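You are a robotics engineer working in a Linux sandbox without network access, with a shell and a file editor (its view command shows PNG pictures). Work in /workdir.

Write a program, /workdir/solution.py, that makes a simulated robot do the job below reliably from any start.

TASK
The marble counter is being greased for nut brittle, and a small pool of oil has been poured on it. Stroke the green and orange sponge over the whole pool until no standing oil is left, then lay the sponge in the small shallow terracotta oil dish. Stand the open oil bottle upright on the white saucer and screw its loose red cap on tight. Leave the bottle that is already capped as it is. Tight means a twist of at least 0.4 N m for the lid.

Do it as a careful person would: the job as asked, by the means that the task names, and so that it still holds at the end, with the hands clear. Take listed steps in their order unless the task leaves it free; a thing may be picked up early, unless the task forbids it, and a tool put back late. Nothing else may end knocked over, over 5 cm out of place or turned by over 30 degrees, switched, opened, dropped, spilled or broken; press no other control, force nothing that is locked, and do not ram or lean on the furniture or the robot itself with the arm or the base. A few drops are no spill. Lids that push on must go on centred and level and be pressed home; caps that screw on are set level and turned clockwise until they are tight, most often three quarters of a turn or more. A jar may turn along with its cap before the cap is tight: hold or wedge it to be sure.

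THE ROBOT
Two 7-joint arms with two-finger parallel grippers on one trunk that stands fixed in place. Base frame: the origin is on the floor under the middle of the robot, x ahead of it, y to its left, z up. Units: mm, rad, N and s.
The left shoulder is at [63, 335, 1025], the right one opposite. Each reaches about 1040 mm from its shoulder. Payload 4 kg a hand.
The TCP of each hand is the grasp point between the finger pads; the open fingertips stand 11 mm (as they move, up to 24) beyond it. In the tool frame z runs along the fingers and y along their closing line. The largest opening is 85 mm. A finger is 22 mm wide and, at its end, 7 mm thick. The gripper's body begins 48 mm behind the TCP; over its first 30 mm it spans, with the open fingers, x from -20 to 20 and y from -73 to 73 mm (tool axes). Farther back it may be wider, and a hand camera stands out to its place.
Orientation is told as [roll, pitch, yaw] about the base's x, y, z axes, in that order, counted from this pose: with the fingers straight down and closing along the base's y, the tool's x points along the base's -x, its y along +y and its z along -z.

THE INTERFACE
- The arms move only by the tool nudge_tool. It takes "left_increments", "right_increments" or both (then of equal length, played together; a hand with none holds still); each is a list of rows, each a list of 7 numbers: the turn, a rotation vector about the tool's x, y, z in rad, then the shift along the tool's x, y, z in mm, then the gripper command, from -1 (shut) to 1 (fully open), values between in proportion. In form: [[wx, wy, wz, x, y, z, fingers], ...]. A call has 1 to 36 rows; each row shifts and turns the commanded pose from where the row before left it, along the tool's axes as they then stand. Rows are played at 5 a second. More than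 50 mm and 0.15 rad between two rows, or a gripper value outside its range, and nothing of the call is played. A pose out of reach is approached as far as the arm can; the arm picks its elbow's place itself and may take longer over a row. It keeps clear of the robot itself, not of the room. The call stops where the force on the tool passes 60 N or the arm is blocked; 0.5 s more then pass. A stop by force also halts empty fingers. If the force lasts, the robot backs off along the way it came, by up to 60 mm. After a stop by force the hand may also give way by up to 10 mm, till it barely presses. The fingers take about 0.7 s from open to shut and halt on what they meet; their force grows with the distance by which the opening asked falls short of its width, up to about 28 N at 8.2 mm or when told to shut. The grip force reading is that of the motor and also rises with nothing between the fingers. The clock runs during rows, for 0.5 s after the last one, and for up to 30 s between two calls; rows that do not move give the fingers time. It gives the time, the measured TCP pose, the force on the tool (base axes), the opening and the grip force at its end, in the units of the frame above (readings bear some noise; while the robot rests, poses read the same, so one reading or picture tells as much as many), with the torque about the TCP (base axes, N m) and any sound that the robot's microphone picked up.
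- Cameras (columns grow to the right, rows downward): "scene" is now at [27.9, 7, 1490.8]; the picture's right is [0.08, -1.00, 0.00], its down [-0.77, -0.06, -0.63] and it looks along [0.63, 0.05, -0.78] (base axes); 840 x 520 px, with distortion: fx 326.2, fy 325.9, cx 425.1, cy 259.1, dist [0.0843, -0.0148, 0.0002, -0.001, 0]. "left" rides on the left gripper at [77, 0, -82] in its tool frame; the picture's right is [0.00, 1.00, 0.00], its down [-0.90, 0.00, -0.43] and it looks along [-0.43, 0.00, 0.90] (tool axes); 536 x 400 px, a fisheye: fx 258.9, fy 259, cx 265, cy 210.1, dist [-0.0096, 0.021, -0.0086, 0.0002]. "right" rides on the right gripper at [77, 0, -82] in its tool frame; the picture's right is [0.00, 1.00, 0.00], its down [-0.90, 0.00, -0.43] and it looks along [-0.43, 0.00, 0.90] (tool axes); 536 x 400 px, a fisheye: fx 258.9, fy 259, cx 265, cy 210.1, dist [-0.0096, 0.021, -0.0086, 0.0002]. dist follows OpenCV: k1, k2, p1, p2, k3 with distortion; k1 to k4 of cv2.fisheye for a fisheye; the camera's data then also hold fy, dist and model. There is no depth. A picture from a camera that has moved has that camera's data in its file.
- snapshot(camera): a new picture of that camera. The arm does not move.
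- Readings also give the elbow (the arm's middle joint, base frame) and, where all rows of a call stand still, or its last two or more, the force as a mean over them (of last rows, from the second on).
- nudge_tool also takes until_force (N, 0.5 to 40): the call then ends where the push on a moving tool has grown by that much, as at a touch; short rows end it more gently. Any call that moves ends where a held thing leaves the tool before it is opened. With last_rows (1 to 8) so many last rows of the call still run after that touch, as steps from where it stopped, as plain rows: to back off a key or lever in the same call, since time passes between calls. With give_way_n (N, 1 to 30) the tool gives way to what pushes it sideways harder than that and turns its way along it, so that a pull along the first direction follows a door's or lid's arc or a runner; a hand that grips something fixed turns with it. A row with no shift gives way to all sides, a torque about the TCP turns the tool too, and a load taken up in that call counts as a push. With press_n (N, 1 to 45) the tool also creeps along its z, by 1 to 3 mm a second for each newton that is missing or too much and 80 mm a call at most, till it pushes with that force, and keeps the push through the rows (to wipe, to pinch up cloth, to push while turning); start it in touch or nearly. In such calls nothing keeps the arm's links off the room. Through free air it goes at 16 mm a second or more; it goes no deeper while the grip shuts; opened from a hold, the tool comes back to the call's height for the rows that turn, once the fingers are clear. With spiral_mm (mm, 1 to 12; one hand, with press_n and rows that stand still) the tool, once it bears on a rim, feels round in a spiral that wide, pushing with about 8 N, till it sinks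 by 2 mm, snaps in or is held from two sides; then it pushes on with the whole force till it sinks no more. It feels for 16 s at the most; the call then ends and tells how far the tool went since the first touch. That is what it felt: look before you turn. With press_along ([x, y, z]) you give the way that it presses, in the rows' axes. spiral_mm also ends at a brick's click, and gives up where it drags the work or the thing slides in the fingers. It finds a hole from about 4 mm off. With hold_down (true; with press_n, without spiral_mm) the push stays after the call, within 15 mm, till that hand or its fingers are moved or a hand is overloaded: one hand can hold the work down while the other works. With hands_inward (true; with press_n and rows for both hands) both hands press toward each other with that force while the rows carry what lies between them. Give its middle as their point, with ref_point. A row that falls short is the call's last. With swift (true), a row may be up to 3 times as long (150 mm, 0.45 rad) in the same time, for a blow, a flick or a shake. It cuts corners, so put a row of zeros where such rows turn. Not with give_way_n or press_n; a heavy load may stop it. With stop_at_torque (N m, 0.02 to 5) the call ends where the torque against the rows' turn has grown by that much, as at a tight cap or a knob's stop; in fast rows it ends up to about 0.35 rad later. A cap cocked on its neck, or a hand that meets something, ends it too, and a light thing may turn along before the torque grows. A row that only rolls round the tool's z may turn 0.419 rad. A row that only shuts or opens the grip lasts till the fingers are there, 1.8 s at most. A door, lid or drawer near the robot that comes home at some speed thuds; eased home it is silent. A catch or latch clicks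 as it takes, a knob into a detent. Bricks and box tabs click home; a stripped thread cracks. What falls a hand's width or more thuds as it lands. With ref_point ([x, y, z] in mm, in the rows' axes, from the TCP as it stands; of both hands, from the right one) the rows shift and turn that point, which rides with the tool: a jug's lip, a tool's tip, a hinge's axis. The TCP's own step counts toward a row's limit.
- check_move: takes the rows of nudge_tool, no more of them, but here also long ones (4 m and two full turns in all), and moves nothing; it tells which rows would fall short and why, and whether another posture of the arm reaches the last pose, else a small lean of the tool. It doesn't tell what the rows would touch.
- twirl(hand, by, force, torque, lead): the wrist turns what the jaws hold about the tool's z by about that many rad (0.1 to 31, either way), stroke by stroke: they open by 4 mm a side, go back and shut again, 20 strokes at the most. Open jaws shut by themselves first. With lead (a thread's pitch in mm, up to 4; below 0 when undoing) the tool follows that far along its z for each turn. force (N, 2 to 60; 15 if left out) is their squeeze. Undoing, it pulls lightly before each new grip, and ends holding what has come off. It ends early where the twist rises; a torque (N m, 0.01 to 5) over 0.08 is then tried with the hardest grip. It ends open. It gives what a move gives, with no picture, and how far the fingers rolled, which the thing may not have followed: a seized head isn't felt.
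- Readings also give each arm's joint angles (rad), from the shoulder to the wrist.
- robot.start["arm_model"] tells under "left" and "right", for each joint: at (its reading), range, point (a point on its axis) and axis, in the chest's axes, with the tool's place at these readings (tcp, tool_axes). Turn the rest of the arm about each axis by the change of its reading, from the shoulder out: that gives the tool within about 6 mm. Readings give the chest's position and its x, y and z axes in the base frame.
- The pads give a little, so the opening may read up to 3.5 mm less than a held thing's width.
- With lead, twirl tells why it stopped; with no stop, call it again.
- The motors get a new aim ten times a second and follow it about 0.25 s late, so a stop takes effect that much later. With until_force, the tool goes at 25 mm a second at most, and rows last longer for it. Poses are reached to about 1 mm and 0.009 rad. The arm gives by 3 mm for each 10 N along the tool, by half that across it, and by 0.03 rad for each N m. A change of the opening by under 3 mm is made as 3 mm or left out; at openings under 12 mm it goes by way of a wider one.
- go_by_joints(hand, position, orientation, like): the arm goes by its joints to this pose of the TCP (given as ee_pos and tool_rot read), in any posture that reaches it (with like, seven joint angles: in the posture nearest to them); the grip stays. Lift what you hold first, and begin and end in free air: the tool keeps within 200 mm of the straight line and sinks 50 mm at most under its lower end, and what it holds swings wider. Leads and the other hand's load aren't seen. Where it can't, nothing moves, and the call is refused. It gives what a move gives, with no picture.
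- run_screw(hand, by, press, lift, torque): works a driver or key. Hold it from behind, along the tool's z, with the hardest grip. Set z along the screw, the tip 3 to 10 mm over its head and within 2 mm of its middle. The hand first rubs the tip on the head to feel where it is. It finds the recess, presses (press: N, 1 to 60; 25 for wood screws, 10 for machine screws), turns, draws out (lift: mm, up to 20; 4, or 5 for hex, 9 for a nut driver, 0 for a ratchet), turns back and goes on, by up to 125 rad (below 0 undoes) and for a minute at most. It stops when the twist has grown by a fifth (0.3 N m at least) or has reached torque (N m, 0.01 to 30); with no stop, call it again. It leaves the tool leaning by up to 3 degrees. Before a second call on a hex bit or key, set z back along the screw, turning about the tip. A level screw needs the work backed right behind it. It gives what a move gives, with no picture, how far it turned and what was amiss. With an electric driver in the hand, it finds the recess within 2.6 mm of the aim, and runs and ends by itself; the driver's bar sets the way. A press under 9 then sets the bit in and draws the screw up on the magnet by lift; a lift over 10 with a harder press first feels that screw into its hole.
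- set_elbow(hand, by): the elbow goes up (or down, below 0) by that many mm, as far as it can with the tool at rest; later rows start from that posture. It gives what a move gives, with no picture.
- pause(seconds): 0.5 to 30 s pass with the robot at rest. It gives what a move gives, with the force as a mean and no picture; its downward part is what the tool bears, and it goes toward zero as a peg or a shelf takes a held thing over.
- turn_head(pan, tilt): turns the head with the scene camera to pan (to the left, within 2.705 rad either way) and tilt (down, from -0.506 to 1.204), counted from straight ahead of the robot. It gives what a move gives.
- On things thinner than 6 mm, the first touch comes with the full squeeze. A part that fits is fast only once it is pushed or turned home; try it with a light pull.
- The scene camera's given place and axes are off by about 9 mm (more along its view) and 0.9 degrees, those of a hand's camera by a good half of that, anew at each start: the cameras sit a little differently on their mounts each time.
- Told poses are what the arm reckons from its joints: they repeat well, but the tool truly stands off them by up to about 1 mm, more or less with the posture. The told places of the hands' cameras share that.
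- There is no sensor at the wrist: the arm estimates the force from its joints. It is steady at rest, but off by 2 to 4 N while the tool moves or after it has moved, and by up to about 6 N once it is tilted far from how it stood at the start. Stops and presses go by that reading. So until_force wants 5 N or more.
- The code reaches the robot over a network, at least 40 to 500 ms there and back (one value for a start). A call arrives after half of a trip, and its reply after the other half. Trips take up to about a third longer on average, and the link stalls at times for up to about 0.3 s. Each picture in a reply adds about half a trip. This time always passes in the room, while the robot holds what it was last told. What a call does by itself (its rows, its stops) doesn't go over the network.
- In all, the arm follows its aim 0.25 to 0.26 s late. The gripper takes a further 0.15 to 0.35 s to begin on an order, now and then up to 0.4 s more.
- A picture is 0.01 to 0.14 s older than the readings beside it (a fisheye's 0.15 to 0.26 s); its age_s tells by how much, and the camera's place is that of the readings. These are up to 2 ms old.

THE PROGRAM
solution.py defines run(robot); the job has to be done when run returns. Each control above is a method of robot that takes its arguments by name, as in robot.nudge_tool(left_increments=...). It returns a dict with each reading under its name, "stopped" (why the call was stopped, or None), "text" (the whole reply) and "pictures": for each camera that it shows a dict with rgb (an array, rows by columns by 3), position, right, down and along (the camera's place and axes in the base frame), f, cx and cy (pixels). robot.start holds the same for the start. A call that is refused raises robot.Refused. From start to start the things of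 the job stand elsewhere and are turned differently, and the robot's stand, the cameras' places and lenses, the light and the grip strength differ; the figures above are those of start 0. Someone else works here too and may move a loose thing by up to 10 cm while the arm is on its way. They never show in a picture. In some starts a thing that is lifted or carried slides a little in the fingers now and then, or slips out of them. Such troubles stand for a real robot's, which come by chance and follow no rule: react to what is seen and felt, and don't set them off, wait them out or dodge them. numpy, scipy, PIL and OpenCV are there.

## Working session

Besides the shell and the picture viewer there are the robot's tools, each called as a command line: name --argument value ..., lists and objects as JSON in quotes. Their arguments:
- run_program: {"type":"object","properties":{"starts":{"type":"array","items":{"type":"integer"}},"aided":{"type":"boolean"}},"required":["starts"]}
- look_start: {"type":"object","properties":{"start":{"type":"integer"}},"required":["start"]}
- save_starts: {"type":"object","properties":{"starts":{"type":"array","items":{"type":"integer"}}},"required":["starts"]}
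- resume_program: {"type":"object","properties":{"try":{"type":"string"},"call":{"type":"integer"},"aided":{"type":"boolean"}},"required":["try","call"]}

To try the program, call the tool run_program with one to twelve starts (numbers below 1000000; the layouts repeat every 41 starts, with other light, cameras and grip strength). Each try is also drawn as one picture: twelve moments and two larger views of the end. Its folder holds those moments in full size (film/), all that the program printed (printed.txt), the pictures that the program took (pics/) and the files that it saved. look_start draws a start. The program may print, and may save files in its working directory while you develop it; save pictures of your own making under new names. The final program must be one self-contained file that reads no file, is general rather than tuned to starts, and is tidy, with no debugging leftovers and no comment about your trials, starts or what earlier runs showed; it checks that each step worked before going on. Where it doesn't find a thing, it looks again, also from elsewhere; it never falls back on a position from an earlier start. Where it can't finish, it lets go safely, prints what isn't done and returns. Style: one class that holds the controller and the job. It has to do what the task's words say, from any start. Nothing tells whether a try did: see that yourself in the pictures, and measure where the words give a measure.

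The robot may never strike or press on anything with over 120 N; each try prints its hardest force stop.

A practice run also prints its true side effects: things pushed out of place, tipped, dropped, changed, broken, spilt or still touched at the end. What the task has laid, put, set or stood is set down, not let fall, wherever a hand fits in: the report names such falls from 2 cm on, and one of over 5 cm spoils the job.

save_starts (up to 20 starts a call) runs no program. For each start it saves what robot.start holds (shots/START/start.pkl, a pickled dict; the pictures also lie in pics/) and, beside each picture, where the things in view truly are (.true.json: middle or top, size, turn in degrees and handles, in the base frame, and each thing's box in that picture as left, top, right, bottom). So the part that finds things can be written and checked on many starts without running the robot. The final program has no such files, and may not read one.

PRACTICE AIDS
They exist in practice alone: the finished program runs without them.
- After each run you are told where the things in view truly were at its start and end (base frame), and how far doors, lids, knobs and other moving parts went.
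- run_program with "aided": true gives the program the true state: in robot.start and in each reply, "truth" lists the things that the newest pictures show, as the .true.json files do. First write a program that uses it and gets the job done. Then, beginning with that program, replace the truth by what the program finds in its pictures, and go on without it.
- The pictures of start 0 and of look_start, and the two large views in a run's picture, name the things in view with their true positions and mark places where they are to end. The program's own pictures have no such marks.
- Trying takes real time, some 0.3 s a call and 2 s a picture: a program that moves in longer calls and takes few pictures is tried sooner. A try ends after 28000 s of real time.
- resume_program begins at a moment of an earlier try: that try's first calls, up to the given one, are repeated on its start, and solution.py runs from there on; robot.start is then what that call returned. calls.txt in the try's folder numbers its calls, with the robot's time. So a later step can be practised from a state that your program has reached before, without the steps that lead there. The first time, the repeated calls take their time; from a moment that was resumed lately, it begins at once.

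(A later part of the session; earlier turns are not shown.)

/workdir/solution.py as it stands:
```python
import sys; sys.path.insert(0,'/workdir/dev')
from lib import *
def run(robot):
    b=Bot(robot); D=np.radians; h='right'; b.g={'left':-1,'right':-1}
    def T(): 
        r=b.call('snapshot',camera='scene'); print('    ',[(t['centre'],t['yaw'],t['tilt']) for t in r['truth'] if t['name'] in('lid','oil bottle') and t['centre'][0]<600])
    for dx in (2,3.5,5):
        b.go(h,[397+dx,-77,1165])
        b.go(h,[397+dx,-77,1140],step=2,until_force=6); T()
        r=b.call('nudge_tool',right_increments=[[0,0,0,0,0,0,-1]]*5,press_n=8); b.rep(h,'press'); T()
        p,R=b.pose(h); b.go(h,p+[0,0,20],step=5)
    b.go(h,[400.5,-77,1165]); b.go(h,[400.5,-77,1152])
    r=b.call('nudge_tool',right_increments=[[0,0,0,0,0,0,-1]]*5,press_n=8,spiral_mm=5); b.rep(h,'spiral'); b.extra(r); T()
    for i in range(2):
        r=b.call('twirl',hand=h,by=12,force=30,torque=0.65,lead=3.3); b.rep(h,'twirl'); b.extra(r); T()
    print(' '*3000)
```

```bash
cd /workdir/dev; cat > p1_head.py <<'E'
"""Wipe up the pool of oil, lay the sponge in the dish, stand the bottle on the saucer and cap it.

Lengths are in mm and angles in rad. A hand's pose is (x, y, z, heading, lean): the fingers lean
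from straight down toward the heading, close along a level line, and the camera is on top.
"""
from itertools import combinations, product

import cv2
import numpy as np
from scipy.ndimage import map_coordinates
from scipy.optimize import least_squares
from scipy.spatial.transform import Rotation

rad = np.radians


class OilJob:
    """The controller of the two arms and their cameras, and the job that it does with them."""

    COUNTER = 930.0
    SPONGE = np.array([90.0, 60.0, 32.0])
    DISH_RADIUS, DISH_HEIGHT = 52.0, 22.0
    SAUCER_RADIUS, SAUCER_HEIGHT, SAUCER_FLOOR = 68.0, 17.0, 5.0
    CAP_RADIUS, CAP_HEIGHT = 16.0, 16.0
    BOTTLE_RADIUS, BOTTLE_HEIGHT = 34.0, 198.0
    RING_RADIUS, RING_HEIGHT = 14.5, 181.0
    MORTAR_RADIUS, MORTAR_HEIGHT = 62.0, 116.0
    PESTLE_REACH, PESTLE_HEIGHT = 90.0, 189.0

    OPEN = 85.0
    WRIST_TO_TCP = 310.0
    UPPER_ARM, FOREARM = 421.0, 314.0
    SIDE = {"left": 1.0, "right": -1.0}

    def __init__(self, robot):
        self.robot = robot
        self.state = dict(robot.start)
        chest = np.array(robot.start["chest position"])
        self.shoulder = {hand: chest + robot.start["arm_model"][hand]["point"][1] for hand in self.SIDE}
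        self.opening = {hand: self.OPEN for hand in self.SIDE}
        self.heading = {hand: -side * np.pi for hand, side in self.SIDE.items()}
        self.held = {hand: None for hand in self.SIDE}
        self.mount = {camera: np.zeros(6) for camera in ("left", "right", "scene")}
        self.at = {}
        self.floor = {"bottle": self.COUNTER, "sponge": self.COUNTER}

E
cat > p2_arm.py <<'E'
    # ------------------------------------------------------------------ arms

    def call(self, name, **arguments):
        """Use one of the robot's controls and keep its readings."""
        reply = getattr(self.robot, name)(**arguments)
        self.state.update(reply)
        return reply

    @staticmethod
    def axes(poses):
        """The tool's axes, as columns, for one pose or many."""
        heading, lean = poses[..., 3], poses[..., 4]
        c, s, cl, sl = np.cos(heading), np.sin(heading), np.cos(lean), np.sin(lean)
        columns = [(c * cl, s * cl, sl), (s, -c, 0 * c), (c * sl, s * sl, -cl)]
        return np.stack([np.stack(column, -1) for column in columns], -1)

    def tool(self, hand):
        """The measured place and axes of a hand."""
        turn = Rotation.from_euler("xyz", self.state[hand + "_tool_rot"]).as_matrix()
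        return np.array(self.state[hand + "_ee_pos"]), turn @ np.diag([-1.0, 1.0, -1.0])

    def pose(self, hand):
        place, axes = self.tool(hand)
        heading = np.arctan2(axes[0, 1], -axes[1, 1])
        heading += 2 * np.pi * np.round((self.heading[hand] - heading) / (2 * np.pi))
        return np.r_[place, heading, np.arctan2(axes[2, 0], -axes[2, 2])]

    def width(self, hand):
        return self.state[hand + "_grip_width"]

    def backed(self, pose, distance):
        """The pose drawn back along its fingers."""
        return pose - np.r_[self.axes(pose)[:, 2] * distance, 0, 0]

    @staticmethod
    def raised(pose, height):
        return pose + [0, 0, height, 0, 0]

    def move(self, hand, *poses, step=35.0, turn=0.13, **options):
        """Move in straight lines through the poses. Returns why the hand stopped early, or None."""
        place, axes = self.tool(hand)
        last = self.pose(hand)
        fingers = 2 * self.opening[hand] / self.OPEN - 1
        rows, headings = [], []
        for pose in poses:
            change = pose - last
            count = int(max(np.linalg.norm(change[:3]) / step, np.linalg.norm(change[3:]) / turn)) + 1
            for between in np.linspace(last, pose, count + 1)[1:]:
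                new_axes = self.axes(between)
                spin = Rotation.from_matrix(axes.T @ new_axes).as_rotvec()
                rows.append([*spin.tolist(), *(axes.T @ (between[:3] - place)).tolist(), fingers])
                headings.append(between[3])
                place, axes = between[:3], new_axes
            last = pose
        for first in range(0, len(rows), 36):
            part = slice(first, first + 36)
            stopped = self.call("nudge_tool", **{hand + "_increments": rows[part]}, **options)["stopped"]
            self.heading[hand] = np.mean(headings[part]) if stopped else headings[part][-1]
            if stopped:
                return stopped
        return None

    def settle(self, hand, pose, tolerance=0.8):
        """Take out what is left of a move's error."""
        for _ in range(2):
            error = pose - self.pose(hand)
            if np.linalg.norm(error[:3]) < tolerance and np.abs(error[3:]).max() < 0.01:
                return
            self.move(hand, pose, step=10)

    def grip(self, hand, opening):
        """Drive the fingers to an opening and return the width at which they stand."""
        self.opening[hand] = opening
        row = [0, 0, 0, 0, 0, 0, 2 * opening / self.OPEN - 1]
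        self.call("nudge_tool", **{hand + "_increments": [row] * 3})
        return self.width(hand)

    # ------------------------------------------------------------------ reach and room

    def reach(self, hand, poses):
        """How far, roughly in mm, the poses lie inside of what the arm reaches with its elbow up."""
        fingers = self.axes(poses)[..., 2]
        line = poses[..., :3] - self.WRIST_TO_TCP * fingers - self.shoulder[hand]
        length = np.linalg.norm(line, axis=-1)
        line = line / length[..., None]
        up = [0, 0, 1] - line * line[..., 2:]
        up /= np.linalg.norm(up, axis=-1, keepdims=True) + 1e-9
        cosine = np.clip((length**2 + self.FOREARM**2 - self.UPPER_ARM**2) / (2 * length * self.FOREARM), -1, 1)
        forearm = line * cosine[..., None] - up * np.sqrt(1 - cosine**2)[..., None]
        bend = np.arccos(np.clip((forearm * fingers).sum(-1), -1, 1))
        twist = np.abs(poses[..., 3] - np.arctan2(line[..., 1], line[..., 0]))
        return np.min([724 - length, length - 285, 300 * (rad(114) - bend), 300 * (rad(155) - twist)], axis=0)

    def hand_balls(self, opening):
        """Balls (x, y, z, radius) in the tool's axes that together enclose a hand."""
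        half, tip = opening / 2, 24 - 13 * (opening / self.OPEN) ** 3
        balls = [(0, 0, -z, 46) for z in (100, 140, 180, 220, 260, 300)]
        balls += [(77, 0, -92, 26), (45, 0, -100, 26)]
        for side in (-1, 1):
            balls += [(x, side * (half + 3), tip - z, 7) for x in (-6, 6) for z in (6, 18)]
            balls += [(0, side * (half + 9), tip - 36, 15), (0, side * (0.5 * half + 32), -42, 19)]
            balls += [(0, side * 53, -66, 22), (0, side * 20, -68, 22), (58, side * 24, -155, 27)]
        return np.array(balls, float)

    def posts(self, ignore=()):
        """Upright cylinders (x, y, radius, top) that together enclose the things on the counter."""
        bottle = [(self.BOTTLE_RADIUS, 132), (26, 149), (16, self.BOTTLE_HEIGHT + 4)]
        shapes = {
            "bottle": bottle,
            "capped bottle": bottle,
            "mortar": [(self.MORTAR_RADIUS + 3, self.MORTAR_HEIGHT + 3)],
            "pestle": [(20, self.PESTLE_HEIGHT + 16)],
            "dish": [(self.DISH_RADIUS, self.DISH_HEIGHT)],
            "saucer": [(self.SAUCER_RADIUS, self.SAUCER_HEIGHT)],
            "cap": [(self.CAP_RADIUS, self.CAP_HEIGHT)],
        }
        present = [name for name in self.at if name not in ignore and name not in self.held.values()]
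        posts = [(*self.at[name][:2], radius, self.floor.get(name, self.COUNTER) + height)
                 for name in present for radius, height in shapes.get(name, [])]
        if "pestle" in present:
            middle = 0.65 * self.at["pestle"] + 0.35 * self.at["mortar"]
            posts.append((*middle, 20, self.COUNTER + self.PESTLE_HEIGHT - 12))
        if "sponge" in present:
            x, y, yaw = self.at["sponge"]
            posts += [(x + end * np.cos(yaw), y + end * np.sin(yaw), 37, self.floor["sponge"] + self.SPONGE[2])
                      for end in (-20, 20)]
        return np.array(posts + [(0, 0, 0, 0)])

    def load_posts(self, hand):
        """Upright cylinders (radius, top, bottom), counted from the TCP, around what a hand holds."""
        return {
            "bottle": [(self.BOTTLE_RADIUS, -46, -180), (26, -29, -46)],
            "sponge": [(54, 0, -35)],
            "cap": [(self.CAP_RADIUS + 2, -8, -27)],
        }.get(self.held[hand], [])

    def room(self, hand, poses, ignore=(), opening=None):
        """The gap between a hand at these poses, with its load, and all that stands around."""
        posts = self.posts(ignore)
        balls = self.hand_balls(self.opening[hand] if opening is None else opening)
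        centres = poses[..., None, :3] + np.einsum("...ij,bj->...bi", self.axes(poses), balls[:, :3])
        aside = np.linalg.norm(centres[..., None, :2] - posts[:, :2], axis=-1) - posts[:, 2]
        above = centres[..., None, 2] - posts[:, 3]
        gaps = (np.hypot(aside.clip(0), above.clip(0)) + np.maximum(aside, above).clip(None, 0)).min(-1)
        wall, hob, hob_top = self.bounds()
        gaps = np.minimum(gaps, wall - centres[..., 0])
        gaps = np.minimum(gaps, np.maximum(hob - centres[..., 1], centres[..., 2] - hob_top))
        gap = (gaps - balls[:, 3]).min(-1)
        for radius, top, bottom in self.load_posts(hand):
            aside = np.linalg.norm(poses[..., None, :2] - posts[:, :2], axis=-1) - posts[:, 2] - radius
            gap = np.minimum(gap, np.maximum(aside, poses[..., 2:3] + bottom - posts[:, 3]).min(-1))
            gap = np.minimum(gap, np.maximum(hob - poses[..., 1] - radius, poses[..., 2] + bottom - hob_top))
            gap = np.minimum(gap, wall - poses[..., 0] - radius)
        return gap

    def bounds(self):
        """The wall's x and the hob's y and top. Beyond the things seen, nothing is taken to be free."""
        posts = self.posts()
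        wall = max([(posts[:, 0] + posts[:, 2]).max() + 12] + [place[0] + 46 for place in self.at.values()])
        hob = max(place[1] for place in self.at.values()) + 70
        return wall, hob, self.COUNTER + 50

E
cat > p3_cam.py <<'E'
    # ------------------------------------------------------------------ cameras

    def picture(self, camera):
        """A new picture, once the arms are still."""
        self.call("pause", seconds=0.5)
        raw = self.call("snapshot", camera=camera)["pictures"][camera]
        return self.prepare(camera, raw, self.state.get(camera + "_grip_width"))

    @staticmethod
    def prepare(camera, raw, opening):
        """Add to a picture its tints: log red/green, green/blue and brightness, against the marble's."""
        log = np.log(cv2.GaussianBlur(raw["rgb"].astype(np.float32), (0, 0), 0.6) + 6)
        tint = np.dstack([log[..., 0] - log[..., 1], log[..., 1] - log[..., 2], log[..., 1]])
        rows, columns = np.indices(tint.shape[:2])
        across, down = np.abs(columns - raw["cx"]), rows - raw["cy"]
        clear = np.ones(tint.shape[:2], bool)
        if camera != "scene":
            fingers = (down > 22) & (across > 1.1 * opening - 16) | (down > 150)
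            clear = ~fingers & (np.hypot(across, down) < 262)
        samples = tint[clear & (tint[..., 2] > np.median(tint[clear][:, 2]) - 0.3)][::7]
        white = np.array([0.02, 0.04, 0.0])
        for spread in (0.12, 0.06, 0.05):
            white = np.median(samples[np.abs(samples - white)[:, :2].max(1) < spread], axis=0)
        return dict(raw, camera=camera, tint=tint - white, clear=clear)

    def eye(self, view, mount=None):
        """The place and axes of the camera that took a picture, with its mount's error taken out."""
        mount = self.mount[view["camera"]] if mount is None else mount
        axes = np.array([view["right"], view["down"], view["along"]]).T
        return view["position"] + axes @ mount[:3], axes @ Rotation.from_rotvec(mount[3:] / 200).as_matrix()

    def project(self, view, points, mount=None):
        """The pixels (column, row) at which points show."""
        place, axes = self.eye(view, mount)
        x, y, z = np.moveaxis((np.asarray(points, float) - place) @ axes, -1, 0)
        k = view["dist"]
        if view["model"] == "fisheye":
            aside = np.hypot(x, y) + 1e-9
            angle = np.arctan2(aside, z)
            scale = angle * np.polyval([*k[::-1], 1], np.minimum(angle, 1.3) ** 2) / aside
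            x, y = x * scale, y * scale
        else:
            x, y = x / np.maximum(z, 1), y / np.maximum(z, 1)
            square = np.minimum(x * x + y * y, 3)
            scale = np.polyval([k[4], k[1], k[0], 1], square) + 2 * (k[2] * y + k[3] * x)
            x, y = x * scale + k[3] * square, y * scale + k[2] * square
        return np.stack([view["f"] * x + view["cx"], view["fy"] * y + view["cy"]], -1)

    def rays(self, view, pixels, mount=None):
        """The place of a hand's camera and the directions in which it sees these pixels."""
        place, axes = self.eye(view, mount)
        flat = (np.asarray(pixels, float) - [view["cx"], view["cy"]]) / [view["f"], view["fy"]]
        angle = bent = np.linalg.norm(flat, axis=-1, keepdims=True) + 1e-9
        for _ in range(4):
            angle = bent / np.polyval([*view["dist"][::-1], 1], angle**2)
        return place, np.concatenate([flat * np.sin(angle) / bent, np.cos(angle)], -1) @ axes.T

    def sample(self, view, points):
        """The tints at which points show, and whether they are in the picture and clear of the fingers."""
        pixels = self.project(view, points)
        where = [pixels[..., 1], pixels[..., 0]]
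        tint = np.stack([map_coordinates(view["tint"][..., k], where, order=1) for k in range(3)], -1)
        return tint.astype(np.float32), map_coordinates(view["clear"], where, order=0)

    @staticmethod
    def grid(middle, half, step):
        """The x and y of a square patch of the counter, as an array of rows, columns and 2."""
        line = np.arange(-half, half + step / 2, step)
        return np.stack(np.meshgrid(middle[0] + line, middle[1] + line, indexing="ij"), -1)

    def layer(self, view, grid, z):
        """The picture as if all in it lay in the level plane at z, seen from straight above."""
        return self.sample(view, np.dstack([grid, np.full(grid.shape[:2], z)]))

    @staticmethod
    def colour(tint, name):
        """Where tints are of a named colour."""
        rg, gb, light = np.moveaxis(tint, -1, 0)
        tests = {
            "marble": lambda: (np.abs(rg) < 0.11) & (np.abs(gb) < 0.11) & (light > -0.8),
            "oil film": lambda: (np.abs(rg) < 0.09) & (gb > 0.11) & (gb < 0.4) & (light > -0.6),
            "deep oil": lambda: (rg > -0.05) & (rg < 0.35) & (gb > 0.6),
            "green": lambda: (rg < -0.27) & (gb > 0.18),
            "orange": lambda: (rg > 0.2) & (rg < 0.62) & (gb > 0.3) & (gb > 0.9 * rg) & (light > -0.9),
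            "terracotta": lambda: (rg > 0.33) & (rg < 0.8) & (gb > 0.12) & (gb < 0.9 * rg),
            "red": lambda: (rg > 0.62) & (gb < 0.38 * rg),
            "brown": lambda: (rg > 0.14) & (rg < 0.5) & (gb > 0.16) & (light < -0.45),
            "dark": lambda: (np.abs(rg) < 0.2) & (gb > 0.05) & (light < -0.85),
            "glass": lambda: (rg > -0.2) & (rg < 0.2) & (gb > 0.12) & (light < -0.3),
        }
        return tests[name]()

    def calibrate(self, views, middle, bare):
        """Find a hand camera's error of mount: the marble's veins have to agree in all its views."""
        camera, grid, half = views[0]["camera"], self.grid(middle, 190, 1.0), 12
        for search in (22, 4):
            veins = [self.veins(view, grid, bare(grid)) for view in views]
            pairs = []
            for a, b in combinations(range(len(views)), 2):
                shared = cv2.erode((veins[a][1] & veins[b][1]).astype(np.uint8), np.ones((2 * half + 1,) * 2))
                edge = half + search + 1
                shared[:edge] = shared[-edge:] = shared[:, :edge] = shared[:, -edge:] = 0
                corners = cv2.goodFeaturesToTrack(veins[a][0], 50, 0.001, 10, mask=shared, blockSize=15)
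                found = [(grid[i, j], self.match(veins[a][0], veins[b][0], i, j, half, search))
                         for j, i in ([] if corners is None else corners[:, 0].astype(int))]
                points = np.array([[*xy, self.COUNTER, *(xy + shift), self.COUNTER]
                                   for xy, shift in found if shift is not None]).reshape(-1, 6)
                pairs.append((views[a], self.project(views[a], points[:, :3]),
                              views[b], self.project(views[b], points[:, 3:])))

            def misfit(mount):
                errors = [0.15 * mount]
                for first, first_pixels, second, second_pixels in pairs:
                    place, rays = self.rays(first, first_pixels, mount)
                    points = place + rays * (self.COUNTER - place[2]) / rays[:, 2:]
                    errors.append((self.project(second, points, mount) - second_pixels).ravel())
                return np.concatenate(errors)

            for scale in (3.0, 0.7):
                self.mount[camera] = least_squares(misfit, self.mount[camera], loss="cauchy", f_scale=scale).x
        errors = np.abs(misfit(self.mount[camera]))
        return (errors < 1).sum() > 120 and np.median(errors) < 0.7

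    def veins(self, view, grid, bare):
        """The fine pattern of the bare counter in a picture, and where it shows."""
        tint, seen = self.layer(view, grid, self.COUNTER)
        seen = seen & bare & (self.colour(tint, "marble") | self.colour(tint, "oil film"))
        light, weight = tint[..., 2] + tint[..., 2].mean() - tint[..., 1], seen.astype(np.float32)
        around = cv2.GaussianBlur(light * weight, (0, 0), 6) / (cv2.GaussianBlur(weight, (0, 0), 6) + 1e-6)
        return np.clip(cv2.GaussianBlur(light, (0, 0), 1) - around, -0.08, 0.08) * weight, seen

    @staticmethod
    def match(first, second, i, j, half, search):
        """How far the patch about a cell of the first pattern is shifted in the second, or None."""
        wide = half + search
        fit = cv2.matchTemplate(second[i - wide:i + wide + 1, j - wide:j + wide + 1],
                                first[i - half:i + half + 1, j - half:j + half + 1], cv2.TM_CCOEFF_NORMED)
        k, m = np.unravel_index(fit.argmax(), fit.shape)
        if fit[k, m] < 0.7 or min(k, m) == 0 or max(k, m) == 2 * search:
            return None
        fine = [(c - a) / (2 * (2 * b - a - c) + 1e-9) for a, b, c in (fit[k - 1:k + 2, m], fit[k, m - 1:m + 2])]
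        return np.array([k, m]) - search + fine

E
cat > collect.py <<'E'
    def look_pose(self, target, distance, heading, lean):
        pose = np.array([0, 0, 0, heading, lean], float)
        axes = self.axes(pose)
        pose[:3] = target - axes @ (np.array([77, 0, -82]) + distance * np.array([-0.35, 0, 0.937]))
        return pose

    def run(self):
        import pickle
        out = {}
        T = {t['name']: t for t in self.robot.start['truth']}
        P = np.array(T['hob front left knob']['centre'])[:2] + [-49, -148]
        park = {h: np.array([330, s * 400, 1240, -s * rad(50), rad(20)]) for h, s in self.SIDE.items()}
        def snap(tag, c):
            v = self.picture(c); out[tag] = ({k: v[k] for k in v if k not in ('tint', 'clear', 'camera')}, c, self.state.get(c + '_grip_width'))
            for t in self.state['truth']:
                T[t['name'] if t['name'] != 'lid' else ('lid' if t['centre'][2] < 1000 else 'vlid')] = t
        for h in park: self.move(h, park[h], step=45, turn=0.14)
        self.call('turn_head', pan=0.0, tilt=0.75); snap('scene', 'scene')
        for h, s in self.SIDE.items():
            self.move(h, np.array([P[0] + 190, P[1] - 40 + s * 140, 1230, -s * rad(20), rad(55)]), step=45); snap(h + 'far', h)
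            c = np.r_[P + [45, -15], 930]
            for k, (d, az, t) in enumerate([(330, 15, 32), (260, 75, 0), (260, -45, 0), (200, 15, 10)]):
                pose = self.look_pose(c, d, -s * rad(az), rad(t)); st = self.move(h, pose, step=45); snap(f'{h}{k}', h)
                print(h, k, pose.round(2), (self.pose(h) - pose).round(3), self.reach(h, pose).round(), self.state[h + '_joint angles'], st)
            self.move(h, self.raised(pose, 120), park[h], step=45)
        out['truth'] = T; out['P'] = P; out['start'] = {k: v for k, v in self.robot.start.items() if k != 'pictures'}
        pickle.dump(out, open('data.pkl', 'wb'))
        print(' ' * 3000)


def run(robot):
    OilJob(robot).run()
E
cat p1_head.py p2_arm.py p3_cam.py collect.py > ../solution.py
```

```text
(no output)
```

run_program --starts '[0,1,6,8,9,17]' --aided true

```text
start 0: the program ran to its end; ended at 59 s after 37 calls; force stops 0; side effects: none; picture: runs/012_start0/film.png
truly, at the start (base frame, mm): polishing pad middle [575.0, -4.0, 946.0]; board oil dish middle [671.0, 143.0, 941.0], turned 88.0 degrees; oil bottle middle [753.0, 29.0, 1029.0], turned -67.0 degrees; saucer middle [415.0, -45.0, 938.0], turned -90.0 degrees; hob front left knob middle [490.0, 260.0, 950.0], turned to 0.0 degrees (shut 0.0, open 160.0); curtain ring middle [332.0, 221.0, 870.0], slid to 0.0 (shut 0.0, open 160.0); curtain ring middle [332.0, 312.0, 870.0], slid to 0.0 (shut 0.0, open 241.0); hob back left knob middle [610.0, 260.0, 950.0], turned to 0.0 degrees (shut 0.0, open 160.0); curtain ring middle [332.0, 444.0, 870.0], slid to 0.0 (shut 0.0, open 321.0)
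truly, at the end (base frame, mm): polishing pad middle [575.0, -4.0, 946.0]; board oil dish middle [671.0, 143.0, 941.0], turned 88.0 degrees; oil bottle middle [753.0, 29.0, 1029.0], turned -67.0 degrees; saucer middle [415.0, -45.0, 938.0], turned -90.0 degrees; hob front left knob middle [490.0, 260.0, 950.0], turned to 0.0 degrees (shut 0.0, open 160.0); curtain ring middle [332.0, 444.0, 870.0], slid to 0.0 (shut 0.0, open 321.0); curtain ring middle [332.0, 312.0, 870.0], slid to 0.0 (shut 0.0, open 241.0); curtain ring middle [332.0, 548.0, 870.0], slid to 0.0 (shut 0.0, open 401.0); curtain ring middle [332.0, 221.0, 870.0], slid to 0.0 (shut 0.0, open 160.0); hob back left knob middle [610.0, 260.0, 950.0], turned to 0.0 degrees (shut 0.0, open 160.0)
truly, parts that move: hob front left knob turns from 0 (shut) to 160 (open) degrees: 0 at the start, 0 to 0 on the way, 0 at the end; curtain ring slides from 0 (shut) to 160 (open) mm: 0 at the start, 0 to 0 on the way, 0 at the end; curtain ring slides from 0 (shut) to 241 (open) mm: 0 at the start, 0 to 0 on the way, 0 at the end; hob back left knob turns from 0 (shut) to 160 (open) degrees: 0 at the start, 0 to 0 on the way, 0 at the end; curtain ring slides from 0 (shut) to 321 (open) mm: 0 at the start, 0 to 0 on the way, 0 at the end; curtain ring slides from 0 (shut) to 401 (open) mm: 0 at the start, 0 to 0 on the way, 0 at the end; hob back right knob turns from 0 (shut) to 160 (open) degrees: 0 at the start, 0 to 0 on the way, 0 at the end; hob front right knob turns from 0 (shut) to 160 (open) degrees: 0 at the start, 0 to 0 on the way, 0 at the end

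start 1: the program ran to its end; ended at 56 s after 37 calls; force stops 0; side effects: none; picture: runs/012_start1/film.png
truly, at the start (base frame, mm): polishing pad middle [423.0, -107.0, 946.0]; board oil dish middle [599.0, -5.0, 941.0], turned -112.0 degrees; oil bottle middle [830.0, 12.0, 1029.0], turned 178.0 degrees; saucer middle [287.0, -145.0, 938.0], turned -79.0 degrees; hob front left knob middle [390.0, 160.0, 950.0], turned to 0.0 degrees (shut 0.0, open 160.0); hob back left knob middle [510.0, 160.0, 950.0], turned to 0.0 degrees (shut 0.0, open 160.0); curtain ring middle [232.0, 121.0, 870.0], slid to 0.0 (shut 0.0, open 160.0); curtain ring middle [232.0, 212.0, 870.0], slid to 0.0 (shut 0.0, open 241.0); hob back right knob middle [630.0, 160.0, 950.0], turned to 0.0 degrees (shut 0.0, open 160.0); lid middle [620.0, -150.0, 938.0], turned -90.0 degrees; lid middle [737.0, 36.0, 1123.0], turned -80.0 degrees; curtain ring middle [232.0, 344.0, 870.0], slid to 0.0 (shut 0.0, open 321.0)
truly, at the end (base frame, mm): polishing pad middle [423.0, -107.0, 946.0]; board oil dish middle [599.0, -5.0, 941.0], turned -112.0 degrees; oil bottle middle [830.0, 12.0, 1029.0], turned 178.0 degrees; saucer middle [287.0, -145.0, 938.0], turned -79.0 degrees; hob front left knob middle [390.0, 160.0, 950.0], turned to 0.0 degrees (shut 0.0, open 160.0); curtain ring middle [232.0, 448.0, 870.0], slid to 0.0 (shut 0.0, open 401.0); curtain ring middle [232.0, 344.0, 870.0], slid to 0.0 (shut 0.0, open 321.0); curtain ring middle [232.0, 567.0, 870.0], slid to 0.0 (shut 0.0, open 481.0); hob back left knob middle [510.0, 160.0, 950.0], turned to 0.0 degrees (shut 0.0, open 160.0); curtain ring middle [232.0, 212.0, 870.0], slid to 0.0 (shut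 0.0, open 241.0)
truly, parts that move: hob front left knob turns from 0 (shut) to 160 (open) degrees: 0 at the start, 0 to 0 on the way, 0 at the end; hob back left knob turns from 0 (shut) to 160 (open) degrees: 0 at the start, 0 to 0 on the way, 0 at the end; curtain ring slides from 0 (shut) to 160 (open) mm: 0 at the start, 0 to 0 on the way, 0 at the end; curtain ring slides from 0 (shut) to 241 (open) mm: 0 at the start, 0 to 0 on the way, 0 at the end; hob back right knob turns from 0 (shut) to 160 (open) degrees: 0 at the start, 0 to 0 on the way, 0 at the end; curtain ring slides from 0 (shut) to 321 (open) mm: 0 at the start, 0 to 0 on the way, 0 at the end; curtain ring slides from 0 (shut) to 401 (open) mm: 0 at the start, 0 to 0 on the way, 0 at the end; curtain ring slides from 0 (shut) to 481 (open) mm: 0 at the start, 0 to 0 on the way, 0 at the end

start 6: the program ran to its end; ended at 61 s after 37 calls; force stops 0; side effects: none; picture: runs/012_start6/film.png
truly, at the start (base frame, mm): polishing pad middle [619.0, -45.0, 946.0]; board oil dish middle [581.0, 136.0, 941.0], turned 65.0 degrees; oil bottle middle [743.0, 110.0, 1029.0], turned -5.0 degrees; saucer middle [415.0, -45.0, 938.0], turned -90.0 degrees; hob front left knob middle [490.0, 260.0, 950.0], turned to 0.0 degrees (shut 0.0, open 160.0); curtain ring middle [332.0, 221.0, 870.0], slid to 0.0 (shut 0.0, open 160.0); curtain ring middle [332.0, 312.0, 870.0], slid to 0.0 (shut 0.0, open 241.0); curtain ring middle [332.0, 85.0, 870.0], slid to 0.0 (shut 0.0, open 80.0); hob back left knob middle [610.0, 260.0, 950.0], turned to 0.0 degrees (shut 0.0, open 160.0)
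truly, at the end (base frame, mm): polishing pad middle [619.0, -45.0, 946.0]; board oil dish middle [581.0, 136.0, 941.0], turned 65.0 degrees; oil bottle middle [743.0, 110.0, 1029.0], turned -5.0 degrees; saucer middle [415.0, -45.0, 938.0], turned -90.0 degrees; hob front left knob middle [490.0, 260.0, 950.0], turned to 0.0 degrees (shut 0.0, open 160.0); curtain ring middle [332.0, 444.0, 870.0], slid to 0.0 (shut 0.0, open 321.0); curtain ring middle [332.0, 312.0, 870.0], slid to 0.0 (shut 0.0, open 241.0); curtain ring middle [332.0, 548.0, 870.0], slid to 0.0 (shut 0.0, open 401.0); curtain ring middle [332.0, 221.0, 870.0], slid to 0.0 (shut 0.0, open 160.0); hob back left knob middle [610.0, 260.0, 950.0], turned to 0.0 degrees (shut 0.0, open 160.0)
truly, parts that move: hob front left knob turns from 0 (shut) to 160 (open) degrees: 0 at the start, 0 to 0 on the way, 0 at the end; curtain ring slides from 0 (shut) to 160 (open) mm: 0 at the start, 0 to 0 on the way, 0 at the end; curtain ring slides from 0 (shut) to 241 (open) mm: 0 at the start, 0 to 0 on the way, 0 at the end; curtain ring slides from 0 (shut) to 80 (open) mm: 0 at the start, 0 to 0 on the way, 0 at the end; hob back left knob turns from 0 (shut) to 160 (open) degrees: 0 at the start, 0 to 0 on the way, 0 at the end; curtain ring slides from 0 (shut) to 321 (open) mm: 0 at the start, 0 to 0 on the way, 0 at the end; curtain ring slides from 0 (shut) to 401 (open) mm: 0 at the start, 0 to 0 on the way, 0 at the end; hob back right knob turns from 0 (shut) to 160 (open) degrees: 0 at the start, 0 to 0 on the way, 0 at the end

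start 8: the program ran to its end; ended at 65 s after 37 calls; force stops 0; side effects: none; picture: runs/012_start8/film.png
truly, at the start (base frame, mm): polishing pad middle [573.0, -122.0, 946.0]; board oil dish middle [695.0, -62.0, 941.0], turned -178.0 degrees; oil bottle middle [805.0, -50.0, 1029.0], turned -95.0 degrees; saucer middle [391.0, -153.0, 938.0], turned 3.0 degrees; hob front left knob middle [490.0, 160.0, 950.0], turned to 0.0 degrees (shut 0.0, open 160.0); curtain ring middle [332.0, 121.0, 870.0], slid to 0.0 (shut 0.0, open 160.0); hob back left knob middle [610.0, 160.0, 950.0], turned to 0.0 degrees (shut 0.0, open 160.0); curtain ring middle [332.0, 212.0, 870.0], slid to 0.0 (shut 0.0, open 241.0); curtain ring middle [332.0, 344.0, 870.0], slid to 0.0 (shut 0.0, open 321.0)
truly, at the end (base frame, mm): polishing pad middle [573.0, -122.0, 946.0]; board oil dish middle [695.0, -62.0, 941.0], turned -178.0 degrees; oil bottle middle [805.0, -50.0, 1029.0], turned -95.0 degrees; saucer middle [391.0, -153.0, 938.0], turned 3.0 degrees; curtain ring middle [332.0, 448.0, 870.0], slid to 0.0 (shut 0.0, open 401.0); curtain ring middle [332.0, 344.0, 870.0], slid to 0.0 (shut 0.0, open 321.0); curtain ring middle [332.0, 567.0, 870.0], slid to 0.0 (shut 0.0, open 481.0); hob front left knob middle [490.0, 160.0, 950.0], turned to 0.0 degrees (shut 0.0, open 160.0); curtain ring middle [332.0, 212.0, 870.0], slid to 0.0 (shut 0.0, open 241.0); curtain ring middle [332.0, 652.0, 870.0], slid to 0.0 (shut 0.0, open 562.0)
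truly, parts that move: hob front left knob turns from 0 (shut) to 160 (open) degrees: 0 at the start, 0 to 0 on the way, 0 at the end; curtain ring slides from 0 (shut) to 160 (open) mm: 0 at the start, 0 to 0 on the way, 0 at the end; hob back left knob turns from 0 (shut) to 160 (open) degrees: 0 at the start, 0 to 0 on the way, 0 at the end; curtain ring slides from 0 (shut) to 241 (open) mm: 0 at the start, 0 to 0 on the way, 0 at the end; curtain ring slides from 0 (shut) to 321 (open) mm: 0 at the start, 0 to 0 on the way, 0 at the end; curtain ring slides from 0 (shut) to 401 (open) mm: 0 at the start, 0 to 0 on the way, 0 at the end; curtain ring slides from 0 (shut) to 481 (open) mm: 0 at the start, 0 to 0 on the way, 0 at the end; curtain ring slides from 0 (shut) to 562 (open) mm: 0 at the start, 0 to 0 on the way, 0 at the end

start 9: the program ran to its end; ended at 59 s after 37 calls; force stops 0; side effects: none; picture: runs/012_start9/film.png
truly, at the start (base frame, mm): polishing pad middle [542.0, -124.0, 946.0]; board oil dish middle [624.0, 55.0, 941.0], turned 130.0 degrees; oil bottle middle [912.0, 132.0, 1029.0], turned 146.0 degrees; saucer middle [372.0, -108.0, 938.0], turned -87.0 degrees; hob front left knob middle [440.0, 210.0, 950.0], turned to 0.0 degrees (shut 0.0, open 160.0); hob back left knob middle [560.0, 210.0, 950.0], turned to 0.0 degrees (shut 0.0, open 160.0); curtain ring middle [282.0, 171.0, 870.0], slid to 0.0 (shut 0.0, open 160.0); curtain ring middle [282.0, 262.0, 870.0], slid to 0.0 (shut 0.0, open 241.0); curtain ring middle [282.0, 35.0, 870.0], slid to 0.0 (shut 0.0, open 80.0); lid middle [670.0, -100.0, 938.0], turned -90.0 degrees; hob back right knob middle [680.0, 210.0, 950.0], turned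 to 0.0 degrees (shut 0.0, open 160.0); curtain ring middle [282.0, 394.0, 870.0], slid to 0.0 (shut 0.0, open 321.0)
truly, at the end (base frame, mm): polishing pad middle [542.0, -124.0, 946.0]; board oil dish middle [624.0, 55.0, 941.0], turned 130.0 degrees; oil bottle middle [912.0, 132.0, 1029.0], turned 146.0 degrees; saucer middle [372.0, -108.0, 938.0], turned -87.0 degrees; hob front left knob middle [440.0, 210.0, 950.0], turned to 0.0 degrees (shut 0.0, open 160.0); curtain ring middle [282.0, 394.0, 870.0], slid to 0.0 (shut 0.0, open 321.0); curtain ring middle [282.0, 498.0, 870.0], slid to 0.0 (shut 0.0, open 401.0); curtain ring middle [282.0, 262.0, 870.0], slid to 0.0 (shut 0.0, open 241.0); hob back left knob middle [560.0, 210.0, 950.0], turned to 0.0 degrees (shut 0.0, open 160.0); curtain ring middle [282.0, 617.0, 870.0], slid to 0.0 (shut 0.0, open 481.0); curtain ring middle [282.0, 171.0, 870.0], slid to 0.0 (shut 0.0, open 160.0)
truly, parts that move: hob front left knob turns from 0 (shut) to 160 (open) degrees: 0 at the start, 0 to 0 on the way, 0 at the end; hob back left knob turns from 0 (shut) to 160 (open) degrees: 0 at the start, 0 to 0 on the way, 0 at the end; curtain ring slides from 0 (shut) to 160 (open) mm: 0 at the start, 0 to 0 on the way, 0 at the end; curtain ring slides from 0 (shut) to 241 (open) mm: 0 at the start, 0 to 0 on the way, 0 at the end; curtain ring slides from 0 (shut) to 80 (open) mm: 0 at the start, 0 to 0 on the way, 0 at the end; hob back right knob turns from 0 (shut) to 160 (open) degrees: 0 at the start, 0 to 0 on the way, 0 at the end; curtain ring slides from 0 (shut) to 321 (open) mm: 0 at the start, 0 to 0 on the way, 0 at the end; curtain ring slides from 0 (shut) to 401 (open) mm: 0 at the start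, 0 to 0 on the way, 0 at the end

start 17: the program ran to its end; ended at 57 s after 37 calls; force stops 0; side effects: none; picture: runs/012_start17/film.png
truly, at the start (base frame, mm): polishing pad middle [625.0, -125.0, 946.0]; board oil dish middle [669.0, 49.0, 941.0], turned 7.0 degrees; oil bottle middle [811.0, -111.0, 1029.0], turned 170.0 degrees; saucer middle [478.0, -110.0, 938.0], turned 171.0 degrees; hob front left knob middle [490.0, 210.0, 950.0], turned to 0.0 degrees (shut 0.0, open 160.0); curtain ring middle [332.0, 35.0, 870.0], slid to 0.0 (shut 0.0, open 80.0); curtain ring middle [332.0, 171.0, 870.0], slid to 0.0 (shut 0.0, open 160.0); hob back left knob middle [610.0, 210.0, 950.0], turned to 0.0 degrees (shut 0.0, open 160.0); curtain ring middle [332.0, 262.0, 870.0], slid to 0.0 (shut 0.0, open 241.0)
truly, at the end (base frame, mm): polishing pad middle [625.0, -125.0, 946.0]; board oil dish middle [669.0, 49.0, 941.0], turned 7.0 degrees; oil bottle middle [811.0, -111.0, 1029.0], turned 170.0 degrees; saucer middle [478.0, -110.0, 938.0], turned 171.0 degrees; curtain ring middle [332.0, 394.0, 870.0], slid to 0.0 (shut 0.0, open 321.0); hob front left knob middle [490.0, 210.0, 950.0], turned to 0.0 degrees (shut 0.0, open 160.0); curtain ring middle [332.0, 498.0, 870.0], slid to 0.0 (shut 0.0, open 401.0); curtain ring middle [332.0, 262.0, 870.0], slid to 0.0 (shut 0.0, open 241.0); curtain ring middle [332.0, 617.0, 870.0], slid to 0.0 (shut 0.0, open 481.0); curtain ring middle [332.0, 171.0, 870.0], slid to 0.0 (shut 0.0, open 160.0); hob back left knob middle [610.0, 210.0, 950.0], turned to 0.0 degrees (shut 0.0, open 160.0)
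truly, parts that move: hob front left knob turns from 0 (shut) to 160 (open) degrees: 0 at the start, 0 to 0 on the way, 0 at the end; curtain ring slides from 0 (shut) to 80 (open) mm: 0 at the start, 0 to 0 on the way, 0 at the end; curtain ring slides from 0 (shut) to 160 (open) mm: 0 at the start, 0 to 0 on the way, 0 at the end; hob back left knob turns from 0 (shut) to 160 (open) degrees: 0 at the start, 0 to 0 on the way, 0 at the end; curtain ring slides from 0 (shut) to 241 (open) mm: 0 at the start, 0 to 0 on the way, 0 at the end; curtain ring slides from 0 (shut) to 321 (open) mm: 0 at the start, 0 to 0 on the way, 0 at the end; curtain ring slides from 0 (shut) to 401 (open) mm: 0 at the start, 0 to 0 on the way, 0 at the end; curtain ring slides from 0 (shut) to 481 (open) mm: 0 at the start, 0 to 0 on the way, 0 at the end
```

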